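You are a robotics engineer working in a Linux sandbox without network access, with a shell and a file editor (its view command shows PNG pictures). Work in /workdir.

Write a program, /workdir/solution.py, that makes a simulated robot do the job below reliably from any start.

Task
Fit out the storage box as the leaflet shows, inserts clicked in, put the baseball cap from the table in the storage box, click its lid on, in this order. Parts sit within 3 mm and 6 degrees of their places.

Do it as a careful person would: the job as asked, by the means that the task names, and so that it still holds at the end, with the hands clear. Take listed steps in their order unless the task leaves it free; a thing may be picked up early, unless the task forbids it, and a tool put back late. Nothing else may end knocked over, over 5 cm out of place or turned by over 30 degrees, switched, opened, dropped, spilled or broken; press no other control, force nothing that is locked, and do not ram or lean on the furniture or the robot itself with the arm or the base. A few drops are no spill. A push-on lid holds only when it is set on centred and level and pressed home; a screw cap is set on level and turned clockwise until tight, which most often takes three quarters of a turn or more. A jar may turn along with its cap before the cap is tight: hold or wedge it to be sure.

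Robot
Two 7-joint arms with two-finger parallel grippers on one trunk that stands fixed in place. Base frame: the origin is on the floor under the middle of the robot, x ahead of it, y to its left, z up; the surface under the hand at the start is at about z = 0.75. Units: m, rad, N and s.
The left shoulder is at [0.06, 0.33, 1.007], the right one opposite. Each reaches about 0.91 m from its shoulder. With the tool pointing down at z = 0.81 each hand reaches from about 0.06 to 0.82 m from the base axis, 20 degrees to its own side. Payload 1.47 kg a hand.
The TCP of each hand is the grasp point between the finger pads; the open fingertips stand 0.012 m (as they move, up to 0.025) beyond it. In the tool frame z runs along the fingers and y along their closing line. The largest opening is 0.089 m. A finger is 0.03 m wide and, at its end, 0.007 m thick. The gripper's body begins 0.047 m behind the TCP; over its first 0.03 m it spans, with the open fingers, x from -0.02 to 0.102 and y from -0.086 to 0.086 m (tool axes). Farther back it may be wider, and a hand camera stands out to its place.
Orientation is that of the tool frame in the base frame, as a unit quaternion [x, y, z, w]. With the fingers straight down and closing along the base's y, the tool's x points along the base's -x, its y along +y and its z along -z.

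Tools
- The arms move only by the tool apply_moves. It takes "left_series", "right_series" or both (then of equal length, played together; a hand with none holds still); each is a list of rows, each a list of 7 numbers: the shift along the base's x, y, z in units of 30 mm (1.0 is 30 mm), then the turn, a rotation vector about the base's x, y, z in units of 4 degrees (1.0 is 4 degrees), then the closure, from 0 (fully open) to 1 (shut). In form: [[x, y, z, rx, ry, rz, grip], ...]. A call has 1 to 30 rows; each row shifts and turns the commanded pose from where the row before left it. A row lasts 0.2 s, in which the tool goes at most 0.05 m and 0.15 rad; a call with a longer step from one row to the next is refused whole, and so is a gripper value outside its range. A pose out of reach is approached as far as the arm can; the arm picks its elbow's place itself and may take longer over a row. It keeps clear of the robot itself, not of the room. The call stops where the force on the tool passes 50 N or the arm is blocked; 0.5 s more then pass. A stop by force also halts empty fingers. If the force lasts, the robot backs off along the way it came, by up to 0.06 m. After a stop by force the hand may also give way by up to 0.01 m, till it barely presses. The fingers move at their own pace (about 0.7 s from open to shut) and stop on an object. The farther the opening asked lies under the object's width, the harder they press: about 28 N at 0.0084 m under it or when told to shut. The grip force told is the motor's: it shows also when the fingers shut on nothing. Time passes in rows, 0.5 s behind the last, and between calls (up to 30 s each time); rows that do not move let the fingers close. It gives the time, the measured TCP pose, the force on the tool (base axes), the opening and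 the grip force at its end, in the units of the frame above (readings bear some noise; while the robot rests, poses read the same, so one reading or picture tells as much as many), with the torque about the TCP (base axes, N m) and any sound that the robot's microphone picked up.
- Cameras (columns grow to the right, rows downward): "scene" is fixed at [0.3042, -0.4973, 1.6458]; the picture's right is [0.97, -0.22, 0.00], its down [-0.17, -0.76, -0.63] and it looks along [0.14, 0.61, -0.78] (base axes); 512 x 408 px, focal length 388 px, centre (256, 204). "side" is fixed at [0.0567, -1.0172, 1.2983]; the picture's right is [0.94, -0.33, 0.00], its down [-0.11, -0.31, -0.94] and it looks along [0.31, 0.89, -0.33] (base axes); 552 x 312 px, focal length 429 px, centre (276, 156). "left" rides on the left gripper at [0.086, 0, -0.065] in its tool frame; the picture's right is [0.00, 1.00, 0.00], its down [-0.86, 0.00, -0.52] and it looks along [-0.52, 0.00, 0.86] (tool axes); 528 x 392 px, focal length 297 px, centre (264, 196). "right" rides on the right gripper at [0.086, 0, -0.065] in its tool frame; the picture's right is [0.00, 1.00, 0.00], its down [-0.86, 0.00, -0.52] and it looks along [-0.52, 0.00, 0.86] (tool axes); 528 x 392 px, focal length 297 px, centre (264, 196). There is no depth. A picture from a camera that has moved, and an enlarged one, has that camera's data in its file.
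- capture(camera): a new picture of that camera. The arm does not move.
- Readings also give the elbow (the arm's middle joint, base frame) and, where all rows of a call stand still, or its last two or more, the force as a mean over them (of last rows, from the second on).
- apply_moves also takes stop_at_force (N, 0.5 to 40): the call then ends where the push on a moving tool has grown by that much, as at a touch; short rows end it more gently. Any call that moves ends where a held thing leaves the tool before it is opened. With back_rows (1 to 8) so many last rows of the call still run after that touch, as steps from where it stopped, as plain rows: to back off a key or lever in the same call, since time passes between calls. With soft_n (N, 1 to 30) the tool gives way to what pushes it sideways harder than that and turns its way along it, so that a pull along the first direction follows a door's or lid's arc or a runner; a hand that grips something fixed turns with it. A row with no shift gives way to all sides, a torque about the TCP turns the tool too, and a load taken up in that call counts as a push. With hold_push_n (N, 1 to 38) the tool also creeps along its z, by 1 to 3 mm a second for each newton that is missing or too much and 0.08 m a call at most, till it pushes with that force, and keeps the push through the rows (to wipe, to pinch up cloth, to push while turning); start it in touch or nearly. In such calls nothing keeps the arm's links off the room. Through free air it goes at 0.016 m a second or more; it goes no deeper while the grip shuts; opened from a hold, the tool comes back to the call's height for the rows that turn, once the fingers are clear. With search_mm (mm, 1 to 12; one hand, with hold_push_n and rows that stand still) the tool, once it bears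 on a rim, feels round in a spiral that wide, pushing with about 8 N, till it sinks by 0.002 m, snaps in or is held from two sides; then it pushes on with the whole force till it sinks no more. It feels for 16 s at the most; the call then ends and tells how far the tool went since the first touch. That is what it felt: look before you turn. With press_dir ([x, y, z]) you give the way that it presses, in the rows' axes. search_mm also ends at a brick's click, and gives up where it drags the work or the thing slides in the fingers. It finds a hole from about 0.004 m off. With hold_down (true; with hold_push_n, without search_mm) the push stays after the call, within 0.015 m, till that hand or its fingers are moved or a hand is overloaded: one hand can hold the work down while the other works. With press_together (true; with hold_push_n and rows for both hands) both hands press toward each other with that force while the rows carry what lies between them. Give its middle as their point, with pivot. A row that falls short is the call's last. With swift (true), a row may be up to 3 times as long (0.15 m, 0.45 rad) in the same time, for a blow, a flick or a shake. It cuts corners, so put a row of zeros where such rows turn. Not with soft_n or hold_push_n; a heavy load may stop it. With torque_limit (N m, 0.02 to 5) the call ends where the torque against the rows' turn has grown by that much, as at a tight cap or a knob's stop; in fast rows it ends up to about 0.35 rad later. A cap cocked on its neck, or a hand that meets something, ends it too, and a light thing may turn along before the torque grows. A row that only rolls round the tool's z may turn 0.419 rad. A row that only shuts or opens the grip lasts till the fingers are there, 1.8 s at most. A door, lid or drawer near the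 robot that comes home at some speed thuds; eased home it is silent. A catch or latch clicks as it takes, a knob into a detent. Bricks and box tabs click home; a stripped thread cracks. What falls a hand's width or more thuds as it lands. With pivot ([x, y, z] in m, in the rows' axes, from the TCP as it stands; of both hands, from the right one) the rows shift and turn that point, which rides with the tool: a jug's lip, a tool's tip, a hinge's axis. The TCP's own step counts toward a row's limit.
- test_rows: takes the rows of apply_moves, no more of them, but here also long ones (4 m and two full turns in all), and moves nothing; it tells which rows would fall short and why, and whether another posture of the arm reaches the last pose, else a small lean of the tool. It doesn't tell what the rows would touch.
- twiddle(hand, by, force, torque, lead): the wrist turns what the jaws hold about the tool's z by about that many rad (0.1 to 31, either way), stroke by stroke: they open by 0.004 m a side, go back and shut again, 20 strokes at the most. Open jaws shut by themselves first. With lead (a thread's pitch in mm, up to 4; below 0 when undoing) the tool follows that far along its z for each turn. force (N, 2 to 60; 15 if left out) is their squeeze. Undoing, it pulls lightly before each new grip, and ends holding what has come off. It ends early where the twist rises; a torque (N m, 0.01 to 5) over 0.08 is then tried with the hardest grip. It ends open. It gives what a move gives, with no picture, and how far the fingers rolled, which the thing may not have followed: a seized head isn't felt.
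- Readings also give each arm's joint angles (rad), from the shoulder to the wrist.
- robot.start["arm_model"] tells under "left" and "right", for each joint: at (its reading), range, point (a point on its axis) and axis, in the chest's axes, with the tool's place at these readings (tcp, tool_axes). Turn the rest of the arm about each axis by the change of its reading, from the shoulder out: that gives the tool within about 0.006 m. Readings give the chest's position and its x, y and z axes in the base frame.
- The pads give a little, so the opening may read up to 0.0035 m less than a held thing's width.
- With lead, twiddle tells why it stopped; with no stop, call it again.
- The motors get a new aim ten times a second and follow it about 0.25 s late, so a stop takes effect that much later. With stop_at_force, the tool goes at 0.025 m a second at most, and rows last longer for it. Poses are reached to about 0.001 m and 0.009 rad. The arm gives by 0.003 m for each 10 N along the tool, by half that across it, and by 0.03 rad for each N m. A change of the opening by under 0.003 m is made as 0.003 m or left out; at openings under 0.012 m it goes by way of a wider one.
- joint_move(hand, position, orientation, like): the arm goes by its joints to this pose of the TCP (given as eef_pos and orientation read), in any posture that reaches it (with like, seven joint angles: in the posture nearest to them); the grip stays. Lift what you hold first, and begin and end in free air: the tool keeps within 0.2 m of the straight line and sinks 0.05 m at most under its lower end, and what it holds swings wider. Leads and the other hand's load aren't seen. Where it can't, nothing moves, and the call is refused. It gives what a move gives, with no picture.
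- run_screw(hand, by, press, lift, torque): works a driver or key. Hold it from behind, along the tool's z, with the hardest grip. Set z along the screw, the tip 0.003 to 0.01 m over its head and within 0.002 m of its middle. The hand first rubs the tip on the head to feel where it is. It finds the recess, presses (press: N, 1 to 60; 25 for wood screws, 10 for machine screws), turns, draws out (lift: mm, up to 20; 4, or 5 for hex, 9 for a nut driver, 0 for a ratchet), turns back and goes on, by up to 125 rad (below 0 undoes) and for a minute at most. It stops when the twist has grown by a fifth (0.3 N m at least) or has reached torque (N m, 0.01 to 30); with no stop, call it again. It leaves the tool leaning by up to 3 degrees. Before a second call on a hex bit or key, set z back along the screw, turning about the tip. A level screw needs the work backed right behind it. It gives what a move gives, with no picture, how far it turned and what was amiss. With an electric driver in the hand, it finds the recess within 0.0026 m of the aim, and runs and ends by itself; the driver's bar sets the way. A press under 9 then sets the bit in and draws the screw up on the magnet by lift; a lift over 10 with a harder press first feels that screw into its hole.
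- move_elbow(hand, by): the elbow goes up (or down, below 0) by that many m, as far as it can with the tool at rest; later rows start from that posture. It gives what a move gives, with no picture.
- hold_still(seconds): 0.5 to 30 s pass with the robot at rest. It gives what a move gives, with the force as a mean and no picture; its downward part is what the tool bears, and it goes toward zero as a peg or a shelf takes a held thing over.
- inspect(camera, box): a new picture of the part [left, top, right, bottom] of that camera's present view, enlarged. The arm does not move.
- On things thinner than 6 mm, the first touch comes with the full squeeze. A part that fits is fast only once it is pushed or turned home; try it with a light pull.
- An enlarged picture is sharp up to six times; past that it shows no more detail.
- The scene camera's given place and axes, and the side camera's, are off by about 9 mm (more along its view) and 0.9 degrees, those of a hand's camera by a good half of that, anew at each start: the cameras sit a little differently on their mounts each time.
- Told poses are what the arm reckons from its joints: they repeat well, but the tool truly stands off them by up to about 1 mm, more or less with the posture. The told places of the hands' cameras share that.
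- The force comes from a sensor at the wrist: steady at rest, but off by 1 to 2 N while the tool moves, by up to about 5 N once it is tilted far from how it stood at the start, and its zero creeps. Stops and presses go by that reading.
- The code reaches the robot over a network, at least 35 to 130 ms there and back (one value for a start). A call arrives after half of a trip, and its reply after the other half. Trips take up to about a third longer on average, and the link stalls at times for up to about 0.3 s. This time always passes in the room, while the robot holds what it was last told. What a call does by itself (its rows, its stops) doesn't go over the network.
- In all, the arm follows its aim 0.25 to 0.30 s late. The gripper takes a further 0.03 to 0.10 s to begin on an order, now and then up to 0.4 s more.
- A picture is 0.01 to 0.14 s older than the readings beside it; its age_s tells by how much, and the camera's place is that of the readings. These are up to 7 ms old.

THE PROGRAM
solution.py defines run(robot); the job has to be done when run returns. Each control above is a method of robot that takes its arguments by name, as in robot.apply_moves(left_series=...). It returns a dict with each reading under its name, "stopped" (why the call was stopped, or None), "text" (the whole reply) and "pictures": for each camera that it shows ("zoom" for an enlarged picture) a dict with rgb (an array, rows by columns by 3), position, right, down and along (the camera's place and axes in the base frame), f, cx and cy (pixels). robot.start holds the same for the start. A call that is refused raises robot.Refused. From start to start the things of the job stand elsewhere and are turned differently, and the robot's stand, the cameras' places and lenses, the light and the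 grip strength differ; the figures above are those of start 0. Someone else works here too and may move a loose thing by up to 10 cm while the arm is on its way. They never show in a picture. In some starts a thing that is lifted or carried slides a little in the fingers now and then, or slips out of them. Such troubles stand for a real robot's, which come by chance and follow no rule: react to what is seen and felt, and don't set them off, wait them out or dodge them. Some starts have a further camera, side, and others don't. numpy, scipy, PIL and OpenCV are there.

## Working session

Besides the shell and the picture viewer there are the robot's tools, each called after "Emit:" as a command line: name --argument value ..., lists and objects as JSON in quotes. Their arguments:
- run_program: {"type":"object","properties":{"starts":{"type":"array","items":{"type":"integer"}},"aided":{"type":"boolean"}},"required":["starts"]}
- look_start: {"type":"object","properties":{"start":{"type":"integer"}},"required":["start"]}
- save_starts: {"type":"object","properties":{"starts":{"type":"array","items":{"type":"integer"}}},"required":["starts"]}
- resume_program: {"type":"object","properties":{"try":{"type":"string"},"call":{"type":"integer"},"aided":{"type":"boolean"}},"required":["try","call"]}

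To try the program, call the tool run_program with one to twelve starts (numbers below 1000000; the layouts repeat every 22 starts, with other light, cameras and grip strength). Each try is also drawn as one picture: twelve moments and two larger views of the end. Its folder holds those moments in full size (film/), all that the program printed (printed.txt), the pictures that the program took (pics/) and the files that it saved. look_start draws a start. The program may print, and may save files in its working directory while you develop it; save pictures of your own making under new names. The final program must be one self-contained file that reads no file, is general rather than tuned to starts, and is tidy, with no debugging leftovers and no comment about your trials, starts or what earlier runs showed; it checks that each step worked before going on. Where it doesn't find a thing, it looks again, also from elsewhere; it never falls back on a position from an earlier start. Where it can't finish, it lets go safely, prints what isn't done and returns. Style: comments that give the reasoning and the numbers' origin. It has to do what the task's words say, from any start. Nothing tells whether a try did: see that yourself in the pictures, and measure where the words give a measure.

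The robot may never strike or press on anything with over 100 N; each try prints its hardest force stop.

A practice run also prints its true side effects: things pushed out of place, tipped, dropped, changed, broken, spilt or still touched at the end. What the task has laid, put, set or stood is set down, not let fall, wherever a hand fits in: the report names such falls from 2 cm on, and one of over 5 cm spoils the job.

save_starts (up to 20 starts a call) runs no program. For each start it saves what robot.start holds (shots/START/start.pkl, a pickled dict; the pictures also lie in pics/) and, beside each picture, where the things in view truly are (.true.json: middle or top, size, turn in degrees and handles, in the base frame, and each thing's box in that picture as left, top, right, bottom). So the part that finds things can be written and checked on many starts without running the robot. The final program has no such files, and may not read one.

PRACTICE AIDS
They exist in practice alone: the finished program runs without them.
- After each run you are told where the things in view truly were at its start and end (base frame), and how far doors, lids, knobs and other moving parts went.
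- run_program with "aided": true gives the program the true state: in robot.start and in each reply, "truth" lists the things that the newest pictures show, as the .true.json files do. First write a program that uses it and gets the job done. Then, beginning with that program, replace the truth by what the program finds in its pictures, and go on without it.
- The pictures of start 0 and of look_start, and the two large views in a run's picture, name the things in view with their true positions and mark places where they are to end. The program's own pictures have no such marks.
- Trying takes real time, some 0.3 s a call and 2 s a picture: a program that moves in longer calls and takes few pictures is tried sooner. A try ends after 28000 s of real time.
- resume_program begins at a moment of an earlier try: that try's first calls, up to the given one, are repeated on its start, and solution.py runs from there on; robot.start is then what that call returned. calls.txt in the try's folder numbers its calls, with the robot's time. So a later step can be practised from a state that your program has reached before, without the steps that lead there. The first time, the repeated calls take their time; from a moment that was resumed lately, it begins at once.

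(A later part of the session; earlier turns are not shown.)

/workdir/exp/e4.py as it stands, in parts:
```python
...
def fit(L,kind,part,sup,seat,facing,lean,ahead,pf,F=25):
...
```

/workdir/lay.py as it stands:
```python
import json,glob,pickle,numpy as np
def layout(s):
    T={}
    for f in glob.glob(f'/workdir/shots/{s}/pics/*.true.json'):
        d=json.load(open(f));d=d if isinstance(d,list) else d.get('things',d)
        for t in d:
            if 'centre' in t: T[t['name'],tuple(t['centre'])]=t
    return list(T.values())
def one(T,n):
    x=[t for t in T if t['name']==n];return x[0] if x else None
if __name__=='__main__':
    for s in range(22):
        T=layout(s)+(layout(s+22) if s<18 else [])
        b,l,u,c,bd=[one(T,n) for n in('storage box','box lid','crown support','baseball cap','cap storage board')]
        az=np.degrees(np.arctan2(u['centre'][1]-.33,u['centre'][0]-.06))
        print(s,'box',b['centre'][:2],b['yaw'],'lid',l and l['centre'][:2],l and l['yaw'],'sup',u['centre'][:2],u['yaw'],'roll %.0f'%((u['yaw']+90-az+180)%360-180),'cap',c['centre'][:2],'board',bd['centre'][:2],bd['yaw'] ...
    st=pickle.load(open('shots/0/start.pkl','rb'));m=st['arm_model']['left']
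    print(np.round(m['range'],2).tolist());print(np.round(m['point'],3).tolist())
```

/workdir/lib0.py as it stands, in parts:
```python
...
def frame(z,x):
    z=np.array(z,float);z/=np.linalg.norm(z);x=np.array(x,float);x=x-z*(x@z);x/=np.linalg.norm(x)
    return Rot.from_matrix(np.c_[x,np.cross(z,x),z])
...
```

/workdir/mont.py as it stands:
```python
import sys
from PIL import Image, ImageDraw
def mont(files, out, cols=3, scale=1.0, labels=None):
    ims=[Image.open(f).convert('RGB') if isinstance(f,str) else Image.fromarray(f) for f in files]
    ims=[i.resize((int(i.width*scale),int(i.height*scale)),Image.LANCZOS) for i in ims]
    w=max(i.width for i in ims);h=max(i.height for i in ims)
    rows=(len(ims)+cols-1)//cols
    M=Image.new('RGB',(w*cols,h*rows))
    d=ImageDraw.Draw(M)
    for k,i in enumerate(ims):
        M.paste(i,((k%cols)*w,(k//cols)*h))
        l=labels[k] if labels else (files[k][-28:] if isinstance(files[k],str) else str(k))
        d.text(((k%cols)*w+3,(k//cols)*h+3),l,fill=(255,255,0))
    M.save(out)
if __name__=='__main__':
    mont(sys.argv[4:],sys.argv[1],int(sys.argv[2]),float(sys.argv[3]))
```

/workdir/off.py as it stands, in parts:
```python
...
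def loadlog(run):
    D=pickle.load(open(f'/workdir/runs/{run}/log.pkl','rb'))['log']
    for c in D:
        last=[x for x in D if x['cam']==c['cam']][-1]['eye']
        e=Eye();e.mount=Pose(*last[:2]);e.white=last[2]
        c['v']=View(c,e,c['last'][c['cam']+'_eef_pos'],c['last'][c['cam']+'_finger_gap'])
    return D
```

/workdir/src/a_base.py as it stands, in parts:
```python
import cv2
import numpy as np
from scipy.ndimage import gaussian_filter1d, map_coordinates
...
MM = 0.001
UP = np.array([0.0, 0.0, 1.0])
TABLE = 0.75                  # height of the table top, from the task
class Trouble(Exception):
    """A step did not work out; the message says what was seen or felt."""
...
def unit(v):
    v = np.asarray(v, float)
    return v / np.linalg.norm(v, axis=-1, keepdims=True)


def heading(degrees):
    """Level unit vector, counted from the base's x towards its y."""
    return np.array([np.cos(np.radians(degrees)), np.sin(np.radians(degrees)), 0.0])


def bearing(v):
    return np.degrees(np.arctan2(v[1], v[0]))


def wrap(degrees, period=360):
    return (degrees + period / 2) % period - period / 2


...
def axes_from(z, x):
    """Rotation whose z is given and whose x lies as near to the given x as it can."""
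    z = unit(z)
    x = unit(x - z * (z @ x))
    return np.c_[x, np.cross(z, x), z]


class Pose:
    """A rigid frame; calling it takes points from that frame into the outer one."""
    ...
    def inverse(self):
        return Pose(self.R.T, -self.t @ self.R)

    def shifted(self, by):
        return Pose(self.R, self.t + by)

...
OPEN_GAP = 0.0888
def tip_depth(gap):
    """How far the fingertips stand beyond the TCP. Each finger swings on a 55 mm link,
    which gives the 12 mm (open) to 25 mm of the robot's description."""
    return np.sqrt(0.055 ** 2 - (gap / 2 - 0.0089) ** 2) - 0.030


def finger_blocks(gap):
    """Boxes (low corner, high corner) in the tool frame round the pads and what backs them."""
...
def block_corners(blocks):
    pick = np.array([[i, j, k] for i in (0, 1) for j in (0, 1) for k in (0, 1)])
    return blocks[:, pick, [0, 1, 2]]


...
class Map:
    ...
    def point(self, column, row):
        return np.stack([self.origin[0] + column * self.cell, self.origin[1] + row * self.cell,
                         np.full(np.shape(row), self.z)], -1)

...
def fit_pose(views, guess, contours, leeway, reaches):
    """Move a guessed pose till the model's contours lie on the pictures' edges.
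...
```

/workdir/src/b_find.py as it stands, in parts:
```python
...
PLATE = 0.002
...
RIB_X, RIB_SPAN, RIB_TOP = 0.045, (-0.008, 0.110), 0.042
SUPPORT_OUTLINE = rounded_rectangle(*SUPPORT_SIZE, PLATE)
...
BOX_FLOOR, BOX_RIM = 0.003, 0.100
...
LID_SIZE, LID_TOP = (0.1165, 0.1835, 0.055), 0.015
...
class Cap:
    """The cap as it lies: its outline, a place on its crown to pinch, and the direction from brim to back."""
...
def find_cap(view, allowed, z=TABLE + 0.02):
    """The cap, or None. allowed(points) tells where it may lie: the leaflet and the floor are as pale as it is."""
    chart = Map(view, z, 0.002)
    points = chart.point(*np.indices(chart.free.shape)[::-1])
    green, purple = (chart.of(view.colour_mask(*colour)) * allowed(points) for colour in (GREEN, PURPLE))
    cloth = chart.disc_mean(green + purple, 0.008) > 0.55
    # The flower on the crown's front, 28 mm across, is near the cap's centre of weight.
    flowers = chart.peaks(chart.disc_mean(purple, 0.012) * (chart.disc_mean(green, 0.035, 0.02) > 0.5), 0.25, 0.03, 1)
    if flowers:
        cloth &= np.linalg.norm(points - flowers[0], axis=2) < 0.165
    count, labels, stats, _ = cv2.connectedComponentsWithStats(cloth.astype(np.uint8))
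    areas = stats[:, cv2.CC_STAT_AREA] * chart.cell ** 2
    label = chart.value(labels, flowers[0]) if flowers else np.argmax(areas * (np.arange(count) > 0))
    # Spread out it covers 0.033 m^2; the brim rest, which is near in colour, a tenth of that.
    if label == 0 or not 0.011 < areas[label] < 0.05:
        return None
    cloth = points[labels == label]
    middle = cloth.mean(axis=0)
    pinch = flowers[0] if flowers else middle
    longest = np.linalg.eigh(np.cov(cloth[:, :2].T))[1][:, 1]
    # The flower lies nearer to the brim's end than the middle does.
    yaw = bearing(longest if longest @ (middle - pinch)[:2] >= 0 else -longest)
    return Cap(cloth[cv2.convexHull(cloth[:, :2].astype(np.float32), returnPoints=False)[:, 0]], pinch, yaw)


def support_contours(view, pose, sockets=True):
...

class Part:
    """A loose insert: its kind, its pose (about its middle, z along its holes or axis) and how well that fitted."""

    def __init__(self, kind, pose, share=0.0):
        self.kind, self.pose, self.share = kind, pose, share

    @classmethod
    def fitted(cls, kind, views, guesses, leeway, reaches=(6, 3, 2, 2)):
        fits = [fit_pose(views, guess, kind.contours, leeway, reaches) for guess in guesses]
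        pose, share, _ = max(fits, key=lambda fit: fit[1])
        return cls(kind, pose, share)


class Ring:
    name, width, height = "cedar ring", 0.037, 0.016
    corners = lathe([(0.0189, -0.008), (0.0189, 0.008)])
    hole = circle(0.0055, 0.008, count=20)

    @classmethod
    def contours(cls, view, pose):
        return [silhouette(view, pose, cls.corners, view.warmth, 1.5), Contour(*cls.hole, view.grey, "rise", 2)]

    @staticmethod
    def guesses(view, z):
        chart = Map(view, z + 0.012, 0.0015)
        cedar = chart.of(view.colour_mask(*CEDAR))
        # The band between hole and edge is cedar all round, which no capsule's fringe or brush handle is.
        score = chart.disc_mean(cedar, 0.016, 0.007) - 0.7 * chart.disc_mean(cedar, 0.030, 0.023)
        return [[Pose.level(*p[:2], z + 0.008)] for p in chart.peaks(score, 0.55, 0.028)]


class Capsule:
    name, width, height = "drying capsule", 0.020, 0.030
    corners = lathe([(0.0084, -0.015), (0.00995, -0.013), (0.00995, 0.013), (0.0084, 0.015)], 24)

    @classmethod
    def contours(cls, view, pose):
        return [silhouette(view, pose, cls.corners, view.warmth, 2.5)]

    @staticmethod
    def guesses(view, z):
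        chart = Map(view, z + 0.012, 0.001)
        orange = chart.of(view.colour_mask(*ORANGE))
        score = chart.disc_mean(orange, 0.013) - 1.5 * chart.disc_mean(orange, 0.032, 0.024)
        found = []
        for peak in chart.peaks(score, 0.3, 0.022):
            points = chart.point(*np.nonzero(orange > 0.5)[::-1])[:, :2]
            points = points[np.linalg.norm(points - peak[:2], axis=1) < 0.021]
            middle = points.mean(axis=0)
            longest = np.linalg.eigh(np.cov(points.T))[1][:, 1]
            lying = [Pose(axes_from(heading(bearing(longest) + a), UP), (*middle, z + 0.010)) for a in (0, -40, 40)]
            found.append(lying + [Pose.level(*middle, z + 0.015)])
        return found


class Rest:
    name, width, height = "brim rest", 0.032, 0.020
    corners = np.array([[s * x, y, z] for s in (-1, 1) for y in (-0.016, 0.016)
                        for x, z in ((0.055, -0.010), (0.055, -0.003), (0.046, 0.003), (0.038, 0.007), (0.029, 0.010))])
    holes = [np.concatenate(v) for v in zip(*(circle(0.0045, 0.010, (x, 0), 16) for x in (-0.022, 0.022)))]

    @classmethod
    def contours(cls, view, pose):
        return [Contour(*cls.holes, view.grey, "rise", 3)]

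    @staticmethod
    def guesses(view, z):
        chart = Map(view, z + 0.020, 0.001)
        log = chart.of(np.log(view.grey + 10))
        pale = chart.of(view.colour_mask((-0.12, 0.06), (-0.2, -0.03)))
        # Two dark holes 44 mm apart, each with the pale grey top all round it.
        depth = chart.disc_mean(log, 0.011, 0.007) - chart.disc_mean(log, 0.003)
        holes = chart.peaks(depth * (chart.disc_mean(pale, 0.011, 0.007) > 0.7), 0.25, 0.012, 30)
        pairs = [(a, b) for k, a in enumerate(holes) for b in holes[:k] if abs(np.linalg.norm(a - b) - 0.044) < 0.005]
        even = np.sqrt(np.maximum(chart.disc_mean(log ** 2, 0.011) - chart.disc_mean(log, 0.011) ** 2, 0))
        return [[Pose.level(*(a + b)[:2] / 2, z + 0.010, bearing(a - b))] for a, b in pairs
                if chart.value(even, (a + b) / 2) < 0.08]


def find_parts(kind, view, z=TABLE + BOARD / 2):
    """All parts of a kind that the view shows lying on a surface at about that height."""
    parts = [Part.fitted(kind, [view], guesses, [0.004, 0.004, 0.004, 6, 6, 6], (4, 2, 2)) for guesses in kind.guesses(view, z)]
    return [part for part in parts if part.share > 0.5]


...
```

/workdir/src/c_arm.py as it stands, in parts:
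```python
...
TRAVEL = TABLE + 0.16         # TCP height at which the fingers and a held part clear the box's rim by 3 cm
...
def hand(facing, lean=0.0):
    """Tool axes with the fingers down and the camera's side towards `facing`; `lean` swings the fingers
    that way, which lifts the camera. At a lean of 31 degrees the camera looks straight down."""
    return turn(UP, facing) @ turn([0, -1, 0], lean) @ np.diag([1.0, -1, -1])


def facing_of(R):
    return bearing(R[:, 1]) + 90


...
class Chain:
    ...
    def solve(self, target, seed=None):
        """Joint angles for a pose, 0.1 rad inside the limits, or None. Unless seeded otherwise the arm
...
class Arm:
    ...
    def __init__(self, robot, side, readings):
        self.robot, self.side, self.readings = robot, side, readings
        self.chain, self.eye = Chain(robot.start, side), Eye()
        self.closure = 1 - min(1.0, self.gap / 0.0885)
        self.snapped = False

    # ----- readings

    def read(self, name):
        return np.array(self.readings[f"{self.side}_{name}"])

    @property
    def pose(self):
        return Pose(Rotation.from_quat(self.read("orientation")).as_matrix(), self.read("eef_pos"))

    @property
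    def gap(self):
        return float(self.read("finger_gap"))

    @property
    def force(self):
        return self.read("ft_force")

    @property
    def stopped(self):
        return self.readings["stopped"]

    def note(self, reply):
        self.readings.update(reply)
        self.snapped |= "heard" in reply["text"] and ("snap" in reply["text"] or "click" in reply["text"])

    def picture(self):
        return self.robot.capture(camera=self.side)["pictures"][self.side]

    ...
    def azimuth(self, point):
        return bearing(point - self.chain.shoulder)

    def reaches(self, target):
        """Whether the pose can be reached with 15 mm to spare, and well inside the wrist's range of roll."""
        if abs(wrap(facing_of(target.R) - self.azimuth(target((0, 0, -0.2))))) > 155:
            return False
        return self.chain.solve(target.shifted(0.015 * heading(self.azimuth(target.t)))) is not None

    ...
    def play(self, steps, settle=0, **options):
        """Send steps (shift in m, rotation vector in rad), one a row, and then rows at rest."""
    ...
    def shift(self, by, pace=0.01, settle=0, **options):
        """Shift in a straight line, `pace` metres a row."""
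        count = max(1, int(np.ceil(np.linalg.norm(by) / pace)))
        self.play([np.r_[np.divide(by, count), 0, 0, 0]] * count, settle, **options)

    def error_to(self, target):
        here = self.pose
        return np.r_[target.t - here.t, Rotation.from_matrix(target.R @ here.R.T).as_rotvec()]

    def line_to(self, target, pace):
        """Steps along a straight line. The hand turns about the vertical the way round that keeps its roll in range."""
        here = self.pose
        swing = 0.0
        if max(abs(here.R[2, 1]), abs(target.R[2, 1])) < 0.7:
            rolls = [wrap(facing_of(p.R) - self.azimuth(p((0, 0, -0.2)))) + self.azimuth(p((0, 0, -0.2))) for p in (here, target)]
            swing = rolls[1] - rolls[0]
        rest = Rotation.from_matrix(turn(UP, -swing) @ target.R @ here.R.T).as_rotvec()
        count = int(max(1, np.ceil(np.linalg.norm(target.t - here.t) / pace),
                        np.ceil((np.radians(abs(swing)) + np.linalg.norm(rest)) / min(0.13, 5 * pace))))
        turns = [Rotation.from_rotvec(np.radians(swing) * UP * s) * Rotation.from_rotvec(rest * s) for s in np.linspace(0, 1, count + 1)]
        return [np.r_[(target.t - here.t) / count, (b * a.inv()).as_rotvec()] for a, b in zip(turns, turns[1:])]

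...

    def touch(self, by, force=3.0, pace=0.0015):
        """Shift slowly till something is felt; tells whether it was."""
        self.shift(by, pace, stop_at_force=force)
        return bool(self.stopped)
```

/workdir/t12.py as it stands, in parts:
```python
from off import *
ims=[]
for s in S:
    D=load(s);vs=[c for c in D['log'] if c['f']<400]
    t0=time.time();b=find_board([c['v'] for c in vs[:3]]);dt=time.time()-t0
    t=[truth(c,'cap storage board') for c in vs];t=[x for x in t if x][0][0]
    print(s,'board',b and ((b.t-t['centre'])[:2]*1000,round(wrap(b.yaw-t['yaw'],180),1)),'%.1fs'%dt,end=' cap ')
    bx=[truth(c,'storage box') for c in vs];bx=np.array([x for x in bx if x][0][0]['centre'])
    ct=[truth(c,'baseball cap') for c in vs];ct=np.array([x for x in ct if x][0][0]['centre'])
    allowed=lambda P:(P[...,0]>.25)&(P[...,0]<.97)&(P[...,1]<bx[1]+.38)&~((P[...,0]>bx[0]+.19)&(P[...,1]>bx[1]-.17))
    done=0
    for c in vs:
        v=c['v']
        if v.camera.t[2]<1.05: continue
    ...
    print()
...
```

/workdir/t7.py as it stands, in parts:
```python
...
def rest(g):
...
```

View /workdir/v/a.png

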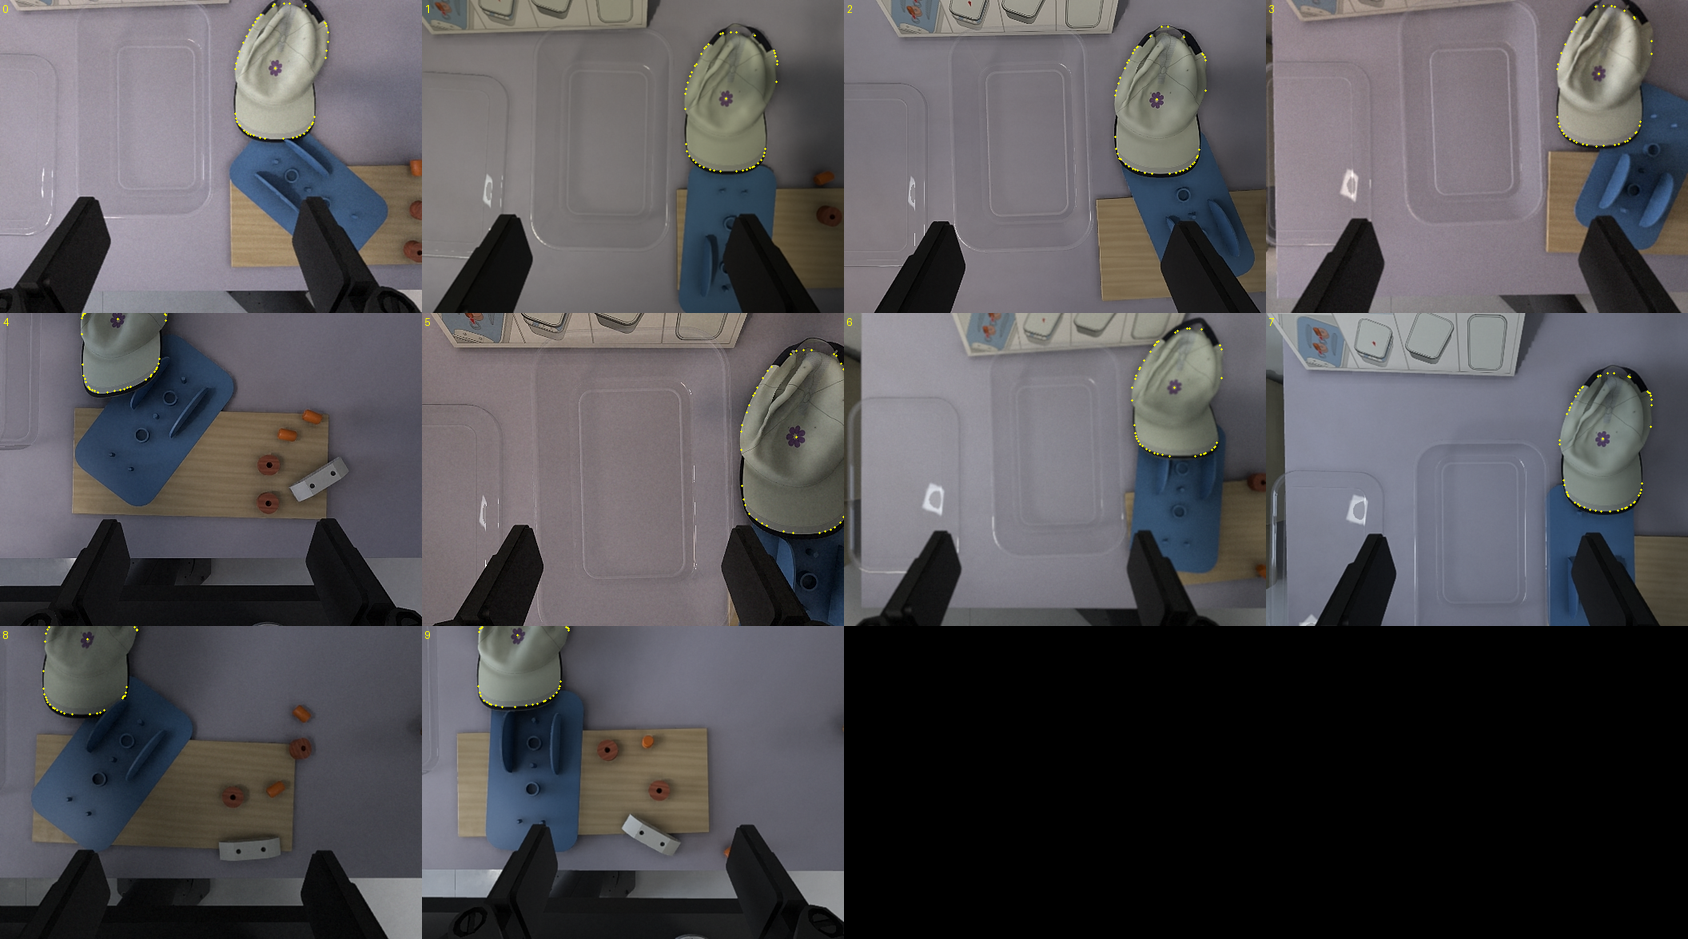

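```bash
cd /workdir; python3 - <<'E'
s=open('src/b_find.py').read()
s=s.replace('''    pinch = flowers[0] if flowers else middle
    longest = np.linalg.eigh(np.cov(cloth[:, :2].T))[1][:, 1]
    # The flower lies nearer to the brim's end than the middle does.
    yaw = bearing(longest if longest @ (middle - pinch)[:2] >= 0 else -longest)
    return Cap(cloth[cv2.convexHull(cloth[:, :2].astype(np.float32), returnPoints=False)[:, 0]], pinch, yaw)
''','''    longest = np.linalg.eigh(np.cov(cloth[:, :2].T))[1][:, 1]
    # The brim's end is blunt and the back tapers, so the cloth is skewed towards the back.
    yaw = bearing(longest * np.sign((((cloth - middle)[:, :2] @ longest) ** 3).sum()))
    outline = cloth[cv2.convexHull(cloth[:, :2].astype(np.float32), returnPoints=False)[:, 0]]
    return Cap(outline, flowers[0] if flowers else middle, yaw)
''')
open('src/b_find.py','w').write(s)
E
python3 t12.py | sed 's/np.float64//g;s/array//g' | cut -c40-
cat > t13.py <<'E'
from off import *
ims=[];lab=[]
for run in('013_start0','016_start0','017_start0'):
    for c in loadlog(run):
        if c['tag'] in('held','over','pre') and c['f']<400: ims.append(c['rgb'][60:392,100:430]);lab.append(run+c['tag'])
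mont(ims[:18],'v/a.png',6,.85,lab)
E
python3 t13.py
```

```text
 cap - ([-20, 14], -13) ([-17, 19], -9) - 
ap ([-105, 5], -89) ([-18, 7], -5) ([-17, 8], -3) - 
ap ([-24, -4], -31) ([-18, 13], -10) ([-18, 18], -6) - 
ap ([-22, 1], -32) ([-16, 10], -7) ([-18, 13], -4) - 
 cap ([-106, 0], -87) ([-23, 14], -8) ([-20, 16], -5) - 
 cap ([-16, 8], -49) ([-18, 11], -1) ([-16, 9], -1) - 
cap ([-22, 4], 166) ([-19, 15], -4) ([-20, 15], -4) - 
ap ([-96, 11], -83) ([-15, 11], -10) ([-14, 11], -6) - 
cap ([-24, -3], 165) ([-18, 11], -9) ([-22, 15], -179) - 
s cap ([-25, 0], -40) ([-20, 16], -11) ([-21, 17], -6) - 
ap ([-20, 4], -61) ([-20, 17], -9) ([-20, 17], -4) - 
```

View /workdir/v/a.png

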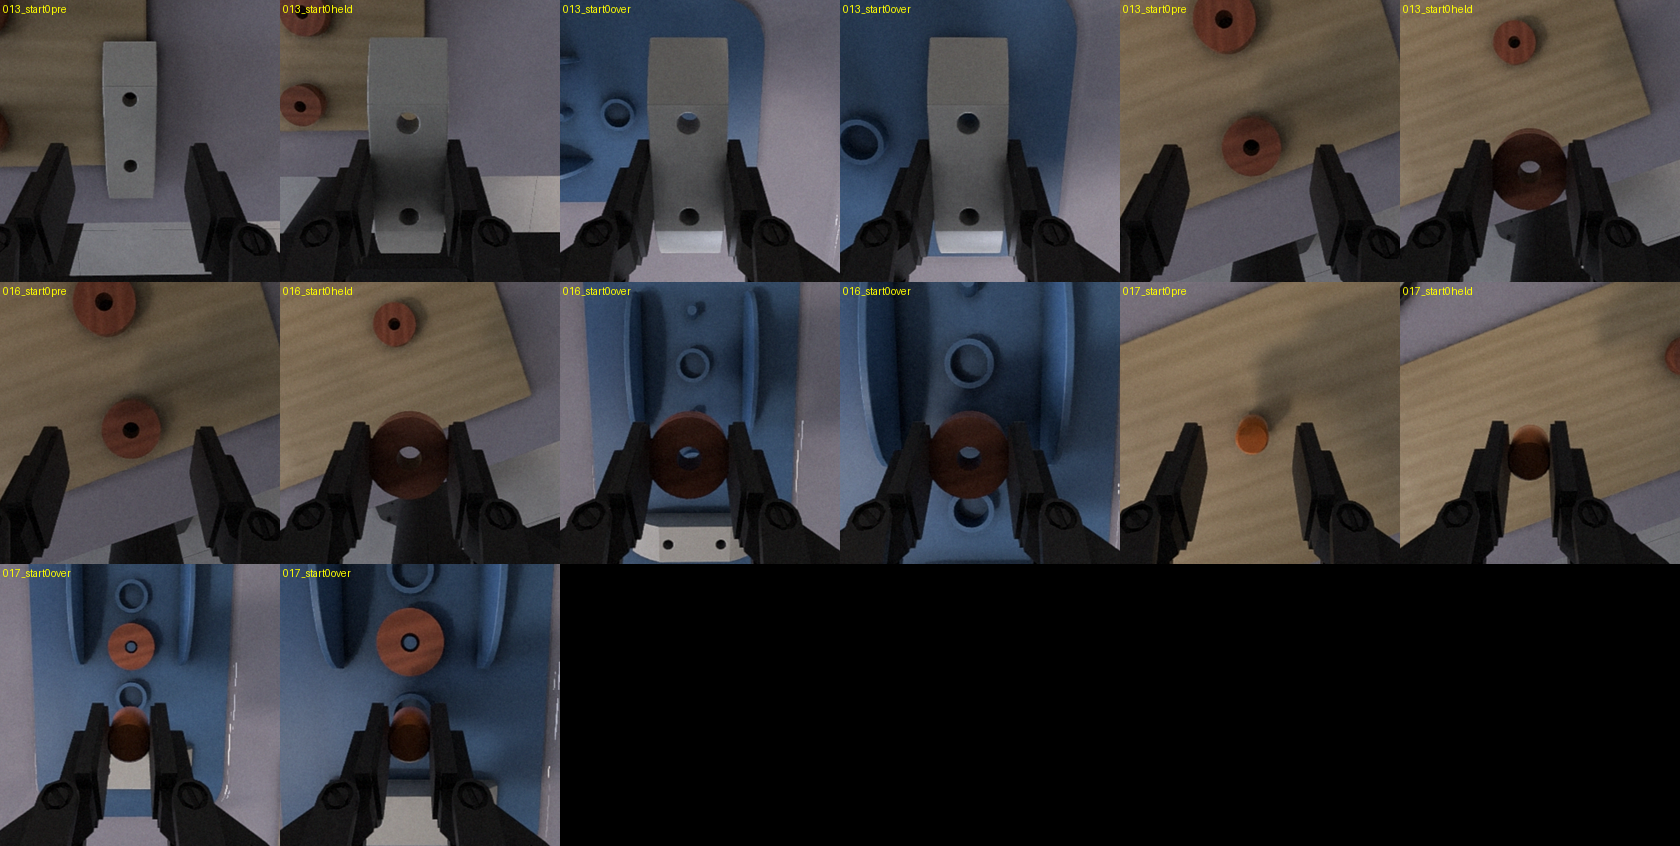

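```bash
cd /workdir; python3 - <<'E'
s=open('src/b_find.py').read()
a=s.index('class Part:');b=s.index('class Ring:')
s=s[:a]+'''class Part:
    """An insert: its kind, its pose and how well that fitted. Each kind's frame has z along its holes or
    its axis, and its origin `middle` above the underside."""

    def __init__(self, kind, pose, share=0.0):
        self.kind, self.pose, self.share = kind, pose, share

    @classmethod
    def fitted(cls, kind, views, guesses, leeway, reaches=(6, 3, 2, 2)):
        fits = [fit_pose(views, guess, kind.contours, leeway, reaches) for guess in guesses]
        pose, share, _ = max(fits, key=lambda fit: fit[1])
        return cls(kind, pose, share)

    @property
    def corners(self):
        return self.pose(self.kind.corners)

    @property
    def lying(self):
        return self.kind is Capsule and 45 < self.pose.tilt < 135

    def distance(self, point):
        return np.linalg.norm((self.pose.t - point)[:2])


class Support:
    name, width, middle = "crown support", 0.004, 0.0
    corners = SUPPORT_OUTLINE[0] * [1, 1, 0]
    contours = staticmethod(support_contours)


'''+s[b:]
s=s.replace('name, width, height = "cedar ring", 0.037, 0.016','name, width, middle = "cedar ring", 0.037, 0.008')
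s=s.replace('name, width, height = "drying capsule", 0.020, 0.030','name, width, middle = "drying capsule", 0.020, 0.015')
s=s.replace('name, width, height = "brim rest", 0.032, 0.020','name, width, middle = "brim rest", 0.032, 0.010')
s=s.replace('''    return [part for part in parts if part.share > 0.5]
''','''    # Two holes are little to go by, so nearly all of their rims has to agree.
    return [part for part in parts if part.share > (0.75 if kind is Rest else 0.5)]
''')
open('src/b_find.py','w').write(s)

s=open('src/c_arm.py').read()
s=s.replace('''        self.snapped = False
''','''        self.snapped = False
        self.free_force = self.force
''',1)
a=s.index('    def note(self');b=s.index('    def picture(')
s=s[:a]+'''    @property
    def gripping(self):
        # The motor's force shows also on nothing, but only with the fingers shut.
        return self.gap > 0.002 and self.read("grasp_force") > 4

    def note(self, reply):
        self.readings.update(reply)
        heard = " ".join(line for line in reply["text"].splitlines() if line.startswith("heard"))
        self.snapped |= "snap" in heard or "click" in heard
        if "left the tool" in (self.stopped or ""):
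            raise Trouble(f"what the {self.side} hand held has slipped out")

'''+s[b:]
a=s.index('    def touch(')
s=s[:a]+'''    # ----- contact

    def touch(self, depth):
        """Go down slowly till something bears the hand; tells whether that happened within the depth."""
        bottom, self.free_force = self.pose.t[2] - depth, self.force
        for _ in range(5):
            self.shift(min(-0.0005, bottom - self.pose.t[2]) * UP, pace=0.0015, stop_at_force=3)
            if not self.stopped:
                return False
            # A moving tool's force reading is off by up to 2 N, so the stop is confirmed by a push at rest.
            height = self.pose.t[2]
            self.shift(-0.002 * UP, settle=2)
            if self.force[2] - self.free_force[2] > 1.2:
                self.shift((0.002 - height + self.pose.t[2]) * UP)
                return True
        return False

    def press(self, most, sink=0.004):
        """From a touch, push straight down till something snaps, the force is `most` or the tool has
        sunk that far; then take the load off. The arm gives 0.3 to 0.7 mm a newton and bends outward as
        it does, so each step also takes back what it finds of sideways drift and force."""
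        start, sent, give = self.pose, np.zeros(6), 0.0004
        for _ in range(30):
            push = self.force - self.free_force
            if self.snapped or push[2] > most - 1 or start.t[2] - self.pose.t[2] > sink:
                break
            if push[2] > 8:
                give = np.clip((self.pose.t[2] - start.t[2] - sent[2]) / push[2], 0.0002, 0.001)
            step = self.error_to(start)
            step[:2] += 0.0003 * push[:2]
            step[2] = -min(0.003, (most - push[2]) * give)
            self.play([step])
            if self.stopped:
                return
            sent += step
        self.play([-(sent + self.error_to(start)) / 2] * 2)
'''
open('src/c_arm.py','w').write(s)
E
cat > src/d_plan.py <<'E'


# ---------------------------------------------------------------- planning grips

@lru_cache(None)
def hand_points(gap):
    """Points all over the fingers, the gripper, its camera and the wrist, in the tool frame."""
    linkage = np.interp(gap, [0.004, 0.040, OPEN_GAP], [0.0586, 0.073, 0.086])
    body = np.array([[[-0.016, -linkage, -0.075], [0.016, linkage, -0.040]],
                     [[-0.037, -0.060, -0.160], [0.037, 0.060, -0.060]],
                     [[-0.057, -0.025, -0.135], [-0.037, 0.025, -0.100]],         # the box on its back
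                     [[0.068, -0.018, -0.160], [0.104, 0.018, -0.047]],           # the camera on its stalk
                     [[-0.055, -0.055, -0.300], [0.055, 0.055, -0.160]]])
    grids = [np.meshgrid(*(np.linspace(a, b, int((b - a) / step) + 2) for a, b in zip(*block)))
             for blocks, step in ((finger_blocks(gap), 0.008), (body, 0.02)) for block in blocks]
    return np.concatenate([np.stack(grid, -1).reshape(-1, 3) for grid in grids])


class Ground:
    """Heights on a grid over the table: of the floor that parts may lie on, and of all that stands on it.
    What clears them where it ends up also clears them on its way straight down."""
    CELL, CORNER, SHAPE = 0.002, np.array([0.0, -0.8]), (900, 560)
    MARGINS = (0.002, 0.005, 0.010, 0.020, 0.040)

    def __init__(self):
        self.floor = np.full(self.SHAPE, TABLE, np.float32)
        self.top = self.floor.copy()
        self.widened = {}

    def cells(self, points):
        cells = np.round((np.asarray(points)[..., :2] - self.CORNER) / self.CELL).astype(np.int32)
        return np.clip(cells, 0, np.array(self.SHAPE[::-1], np.int32) - 1)

    def cover(self, points):
        return cv2.fillConvexPoly(np.zeros(self.SHAPE, np.uint8), cv2.convexHull(self.cells(points)), 1) > 0

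    def stand(self, points, top=None):
        """Enter a convex thing, as high all over as its highest point."""
        cover = self.cover(points)
        self.top[cover] = np.maximum(self.top[cover], points[:, 2].max() if top is None else top)

    def lay(self, points):
        """Enter a floor, in place of whatever was entered there before."""
        cover = self.cover(points)
        self.floor[cover] = self.top[cover] = points[:, 2].mean()

    def floor_at(self, points):
        return self.floor[tuple(self.cells(points).T[::-1])]

    def room(self, points):
        """The widest of the margins by which the points stay clear of everything sideways; 0 if none."""
        cells, room = tuple(self.cells(points).T[::-1]), 0.0
        for margin in self.MARGINS:
            if margin not in self.widened:
                size = 2 * round(margin / self.CELL) + 1
                self.widened[margin] = cv2.dilate(self.top, cv2.getStructuringElement(cv2.MORPH_ELLIPSE, (size, size)))
            if (points[:, 2] < self.widened[margin][cells] + 0.0005).any():
                break
            room = margin
        return room

    def stance(self, part):
        """A level frame at the part's underside; its x runs along the part, if that has a length.
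        The floor's height is surer than a picture's, unless the part is clearly propped up."""
        floor, underside = self.floor_at(part.pose.t), part.pose.t[2] - (0.010 if part.lying else part.kind.middle)
        yaw = bearing(part.pose.R[:, 2]) if part.lying else part.pose.yaw if part.kind in (Rest, Support) else 0.0
        return Pose.level(*part.pose.t[:2], floor if underside < floor + 0.003 else underside, yaw)


class Grip:
    """One way to take a part, in the frame of its stance. The fingers' lowest corner is `clear` above the
    underside, the middle of their tips `ahead` of the point `at`; they come down `spare` wider than needed.
    seats: the part can go into the box like this. put_lean: the hand's lean for setting it down."""

    def __init__(self, part, facing, lean, clear, ahead=0.0, at=(0, 0), width=None, spare=0.016,
                 seats=False, put_lean=None, cost=0.0):
        self.lean, self.seats, self.cost = lean, seats, cost + (spare < 0.01)
        self.put_lean = lean if put_lean is None else put_lean
        self.width = width or part.kind.width
        self.opening = self.width + spare
        R = hand(facing, lean)
        lowest = (block_corners(finger_blocks(self.width)) @ R[2]).min()
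        reach = ahead - tip_depth(self.width) * np.sin(np.radians(lean))
        self.tool = Pose(R, reach * heading(facing) + [*at, clear - lowest])
        if part.lying:
            inside = Pose(axes_from(heading(0 if facing == 0 else 180), -UP), 0.010 * UP)
        else:
            inside = Pose.level(0, 0, part.kind.middle, 0 if part.kind in (Rest, Support) else facing)
        self.held = self.tool.inverse() * inside


def grips(part):
    """All ways of taking a part. The leans that seat it keep the camera and the gripper's back off the
    box's walls: 15 degrees across the box, 25 along it. Higher grips get the fingers over the board's edge."""
    level = min(part.pose.tilt, 180 - part.pose.tilt) < 6
    for spare in (0.016, 0.008):
        def grip(*where, **how):
            return Grip(part, *where, spare=spare, **how)

        if part.kind is Support:
            # By a rib, where its arch is high. The wrist can't roll to face the robot, so in the box the
            # hand faces the ribs' end.
            for x, y, facing, lean in product((-RIB_X, RIB_X), (0.040, 0.025, 0.055), (90, -90), (0, 15)):
                yield grip(facing, lean, 0.018, at=(x, y), seats=facing == 90, cost=40 * abs(y - 0.04) + lean / 50)
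        elif part.kind is Rest:
            for facing, lean, clear in product((0, 180), (15, 0, 30), (0.003, 0.0095)):
                yield grip(facing, lean, clear, seats=lean == 15, cost=200 * clear)
        elif part.kind is Ring:
            for facing, lean, clear in product(range(0, 360, 15), (25, 10, 40), (0.0015, 0.0055, 0.0095)):
                yield grip(facing, lean, clear, lean / 4 * MM, seats=level and lean == 25 and clear < 0.002, cost=300 * clear)
        elif not part.lying:
            # The lower 13 mm stay free for the socket, which is 9.4 mm deep.
            for facing, lean in product(range(0, 360, 15), (25, 10, 40)):
                yield grip(facing, lean, 0.013, 0.005, seats=level and lean == 25)
        else:
            # A quarter turn about the closing line stands it up. Leaning back by more than 25 degrees would
            # put the camera on the table, forward by more than 65 the gripper's back.
            for facing in (0, 180):
                yield grip(facing, -25, 0.002, 0.003, put_lean=65)
            # Where that doesn't fit, it is first moved into the open, by its side or by its ends.
            for facing, lean, ahead in product((0, 180), (0, 25), (0, -0.008, 0.008)):
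                yield grip(facing, lean, 0.002, ahead, cost=5)
                yield grip(facing + 90, lean, 0.002, ahead, width=0.030, cost=6)


def free_grips(arm, part, ground, seating):
    """The grips that the arm can make without touching anything else, best first."""
    stance, rated = ground.stance(part), []
    for grip in grips(part):
        tool = stance * grip.tool
        if grip.seats or not seating:
            room = ground.room(tool(np.r_[hand_points(grip.opening), hand_points(grip.width)]))
            if room:
                rated.append((grip.cost + 0.008 / room + abs(arm.roll(tool)) / 120, grip, tool))
    for _, grip, tool in sorted(rated, key=lambda r: r[0]):
        if arm.reaches(tool) and arm.reaches(Pose(tool.R, (*tool.t[:2], TRAVEL))):
            yield grip


def free_spot(arm, left, kind, held, lean, ground, nearest_x):
    """The tool pose for setting a held part down in the open, where the left arm can go on with it; or None.
    The spots lie round the middle of the table, which both arms reach."""
    rated, rolls = [], range(-150, 151, 15 if kind is Support else 50)
    for x, y, roll in product(np.arange(nearest_x, 0.62, 0.03), np.arange(-0.21, 0.22, 0.03), rolls):
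        R = hand(arm.azimuth(np.array([x, y, 0])) + roll, lean) @ held.R
        corners = kind.corners @ R.T
        footprint = np.concatenate([share * corners for share in np.linspace(0, 1, 6)]) * [1, 1, 0] + [x, y, 0]
        floors = ground.floor_at(np.r_[footprint, corners + 0.012 * unit(corners) + [x, y, 0]])
        # Small parts need a level floor; the support may lie over the board's edge.
        if kind is not Support and np.ptp(floors) > 0.001:
            continue
        part = Part(kind, Pose(R, (x, y, floors.max() - corners[:, 2].min())))
        tool = part.pose * held.inverse()
        room = ground.room(footprint + (floors.max() + 0.002) * UP)
        if room > 0.005 and (ground.floor_at(footprint) != np.float32(TABLE + BOX_FLOOR + PLATE)).all():
            rated.append((0.04 / room + 8 * np.hypot(x - 0.47, y) + abs(roll) / 120, part, tool))
    for _, part, tool in sorted(rated, key=lambda r: r[0])[:300]:
        if ground.room(tool(hand_points(kind.width + 0.016))) > 0.002 and arm.reaches(tool):
            upright = Part(kind, part.pose if part.lying else Pose.level(*part.pose.t, part.pose.yaw))
            if part.lying or any(free_grips(left, upright, ground, True)):
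                return tool
    return None


# The lid has no handle and is wider than the jaws. It is pinched flat at its near left corner, where
# that stands out over the table's edge. It is hollow, so it sags in the fingers till its underside
# lies on the lower one's tip: 13 mm of hollow over 40 mm of finger are 17 degrees.
LID_PINCH, LID_SAG, LID_GAP = 0.040, 17, 0.012
LID_SEAT = 0.093              # its lower edge above the table when it lies on the box
SIDEWAYS = np.array([-1.3, 1.1, 0.05, 1.15, 1.4, 1.7, -0.7])      # the left arm's posture for a level hand there


def lid_grip(angle):
    """The tool in the lid's frame, its fingers level and turned that far from the lid's length towards the robot's right."""
    half_x, half_y, radius = LID_SIZE
    along = heading(90 - angle)
    corner = np.array([radius - half_x, radius - half_y, LID_TOP / 2])
    return Pose(np.c_[np.cross(UP, along), UP, along], corner + (LID_PINCH - radius - tip_depth(LID_GAP)) * along)


def plan_lid(arm, lid, box, edge):
    """Where to slide the lid, and the grip on it, so that the arm is neither stretched at the table's edge
    nor folded up at the box. Sliding it over 6 cm away from the robot would bring it near the leaflet."""
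    rated = []
    for angle, slide in product(range(15, 76, 5), (0, 0.03, -0.03, 0.06, -0.06)):
        grip = lid_grip(angle)
        low = (lid * grip)(hand_points(0.045))
        outward = edge + 0.008 - low[low[:, 2] < TABLE + 0.004, 1].min()
        place = lid.shifted([slide, max(outward, 0), 0])
        if place.t[1] > edge - 0.035 or slide > 0 and place.t[0] > box.t[0] + 0.01:      # it would tip off
            continue
        pick, put = place * grip, (box * grip).shifted(0.13 * UP)
        back = -pick.R[:, 2]
        for spare in (0.035, 0.015):
            out = spare * heading(arm.azimuth(pick((0, 0, -0.25))))
            postures = [SIDEWAYS]
            for pose in (pick.shifted(out), pick.shifted(0.05 * back + out), pick.shifted(0.26 * UP),
                         put, put.shifted(-0.06 * put.R[:, 2])):
                postures.append(arm.chain.solve(pose, postures[-1]))
                if postures[-1] is None:
                    break
            else:
                folded = max(0, postures[-1][3] - 2.7)
                rated.append((8 * folded + abs(angle - 35) / 40 + 10 * abs(slide) + 0.02 / spare, place, grip))
                break
    if not rated:
        raise Trouble("the arm can't both take the lid where it lies and reach the box with it")
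    return min(rated, key=lambda r: r[0])[1:]
E
python3 - <<'E'
s=open('/workdir/src/a_base.py').read()
s=s.replace('import cv2\n','from functools import lru_cache\nfrom itertools import product\n\nimport cv2\n',1)
open('/workdir/src/a_base.py','w').write(s)
s=open('/workdir/src/c_arm.py').read()
s=s.replace('''    def reaches(self, target):
        """Whether the pose can be reached with 15 mm to spare, and well inside the wrist's range of roll."""
        if abs(wrap(facing_of(target.R) - self.azimuth(target((0, 0, -0.2))))) > 155:
            return False
''','''    def roll(self, target):
        """How far the hand is rolled from facing straight away from the shoulder."""
        return wrap(facing_of(target.R) - self.azimuth(target((0, 0, -0.2))))

    def reaches(self, target):
        """Whether the pose can be reached with 15 mm to spare, and 20 degrees inside the wrist's range of roll."""
        if abs(self.roll(target)) > 155 or np.linalg.norm(target((0, 0, -0.25)) - self.chain.shoulder) > 0.73:
            return False
''')
s=s.replace('''rolls = [wrap(facing_of(p.R) - self.azimuth(p((0, 0, -0.2)))) + self.azimuth(p((0, 0, -0.2))) for p in (here, target)]
            swing = rolls[1] - rolls[0]''','''before, after = (self.roll(p) + self.azimuth(p((0, 0, -0.2))) for p in (here, target))
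            swing = after - before''')
open('/workdir/src/c_arm.py','w').write(s)
E
```

```text
(no output)
```

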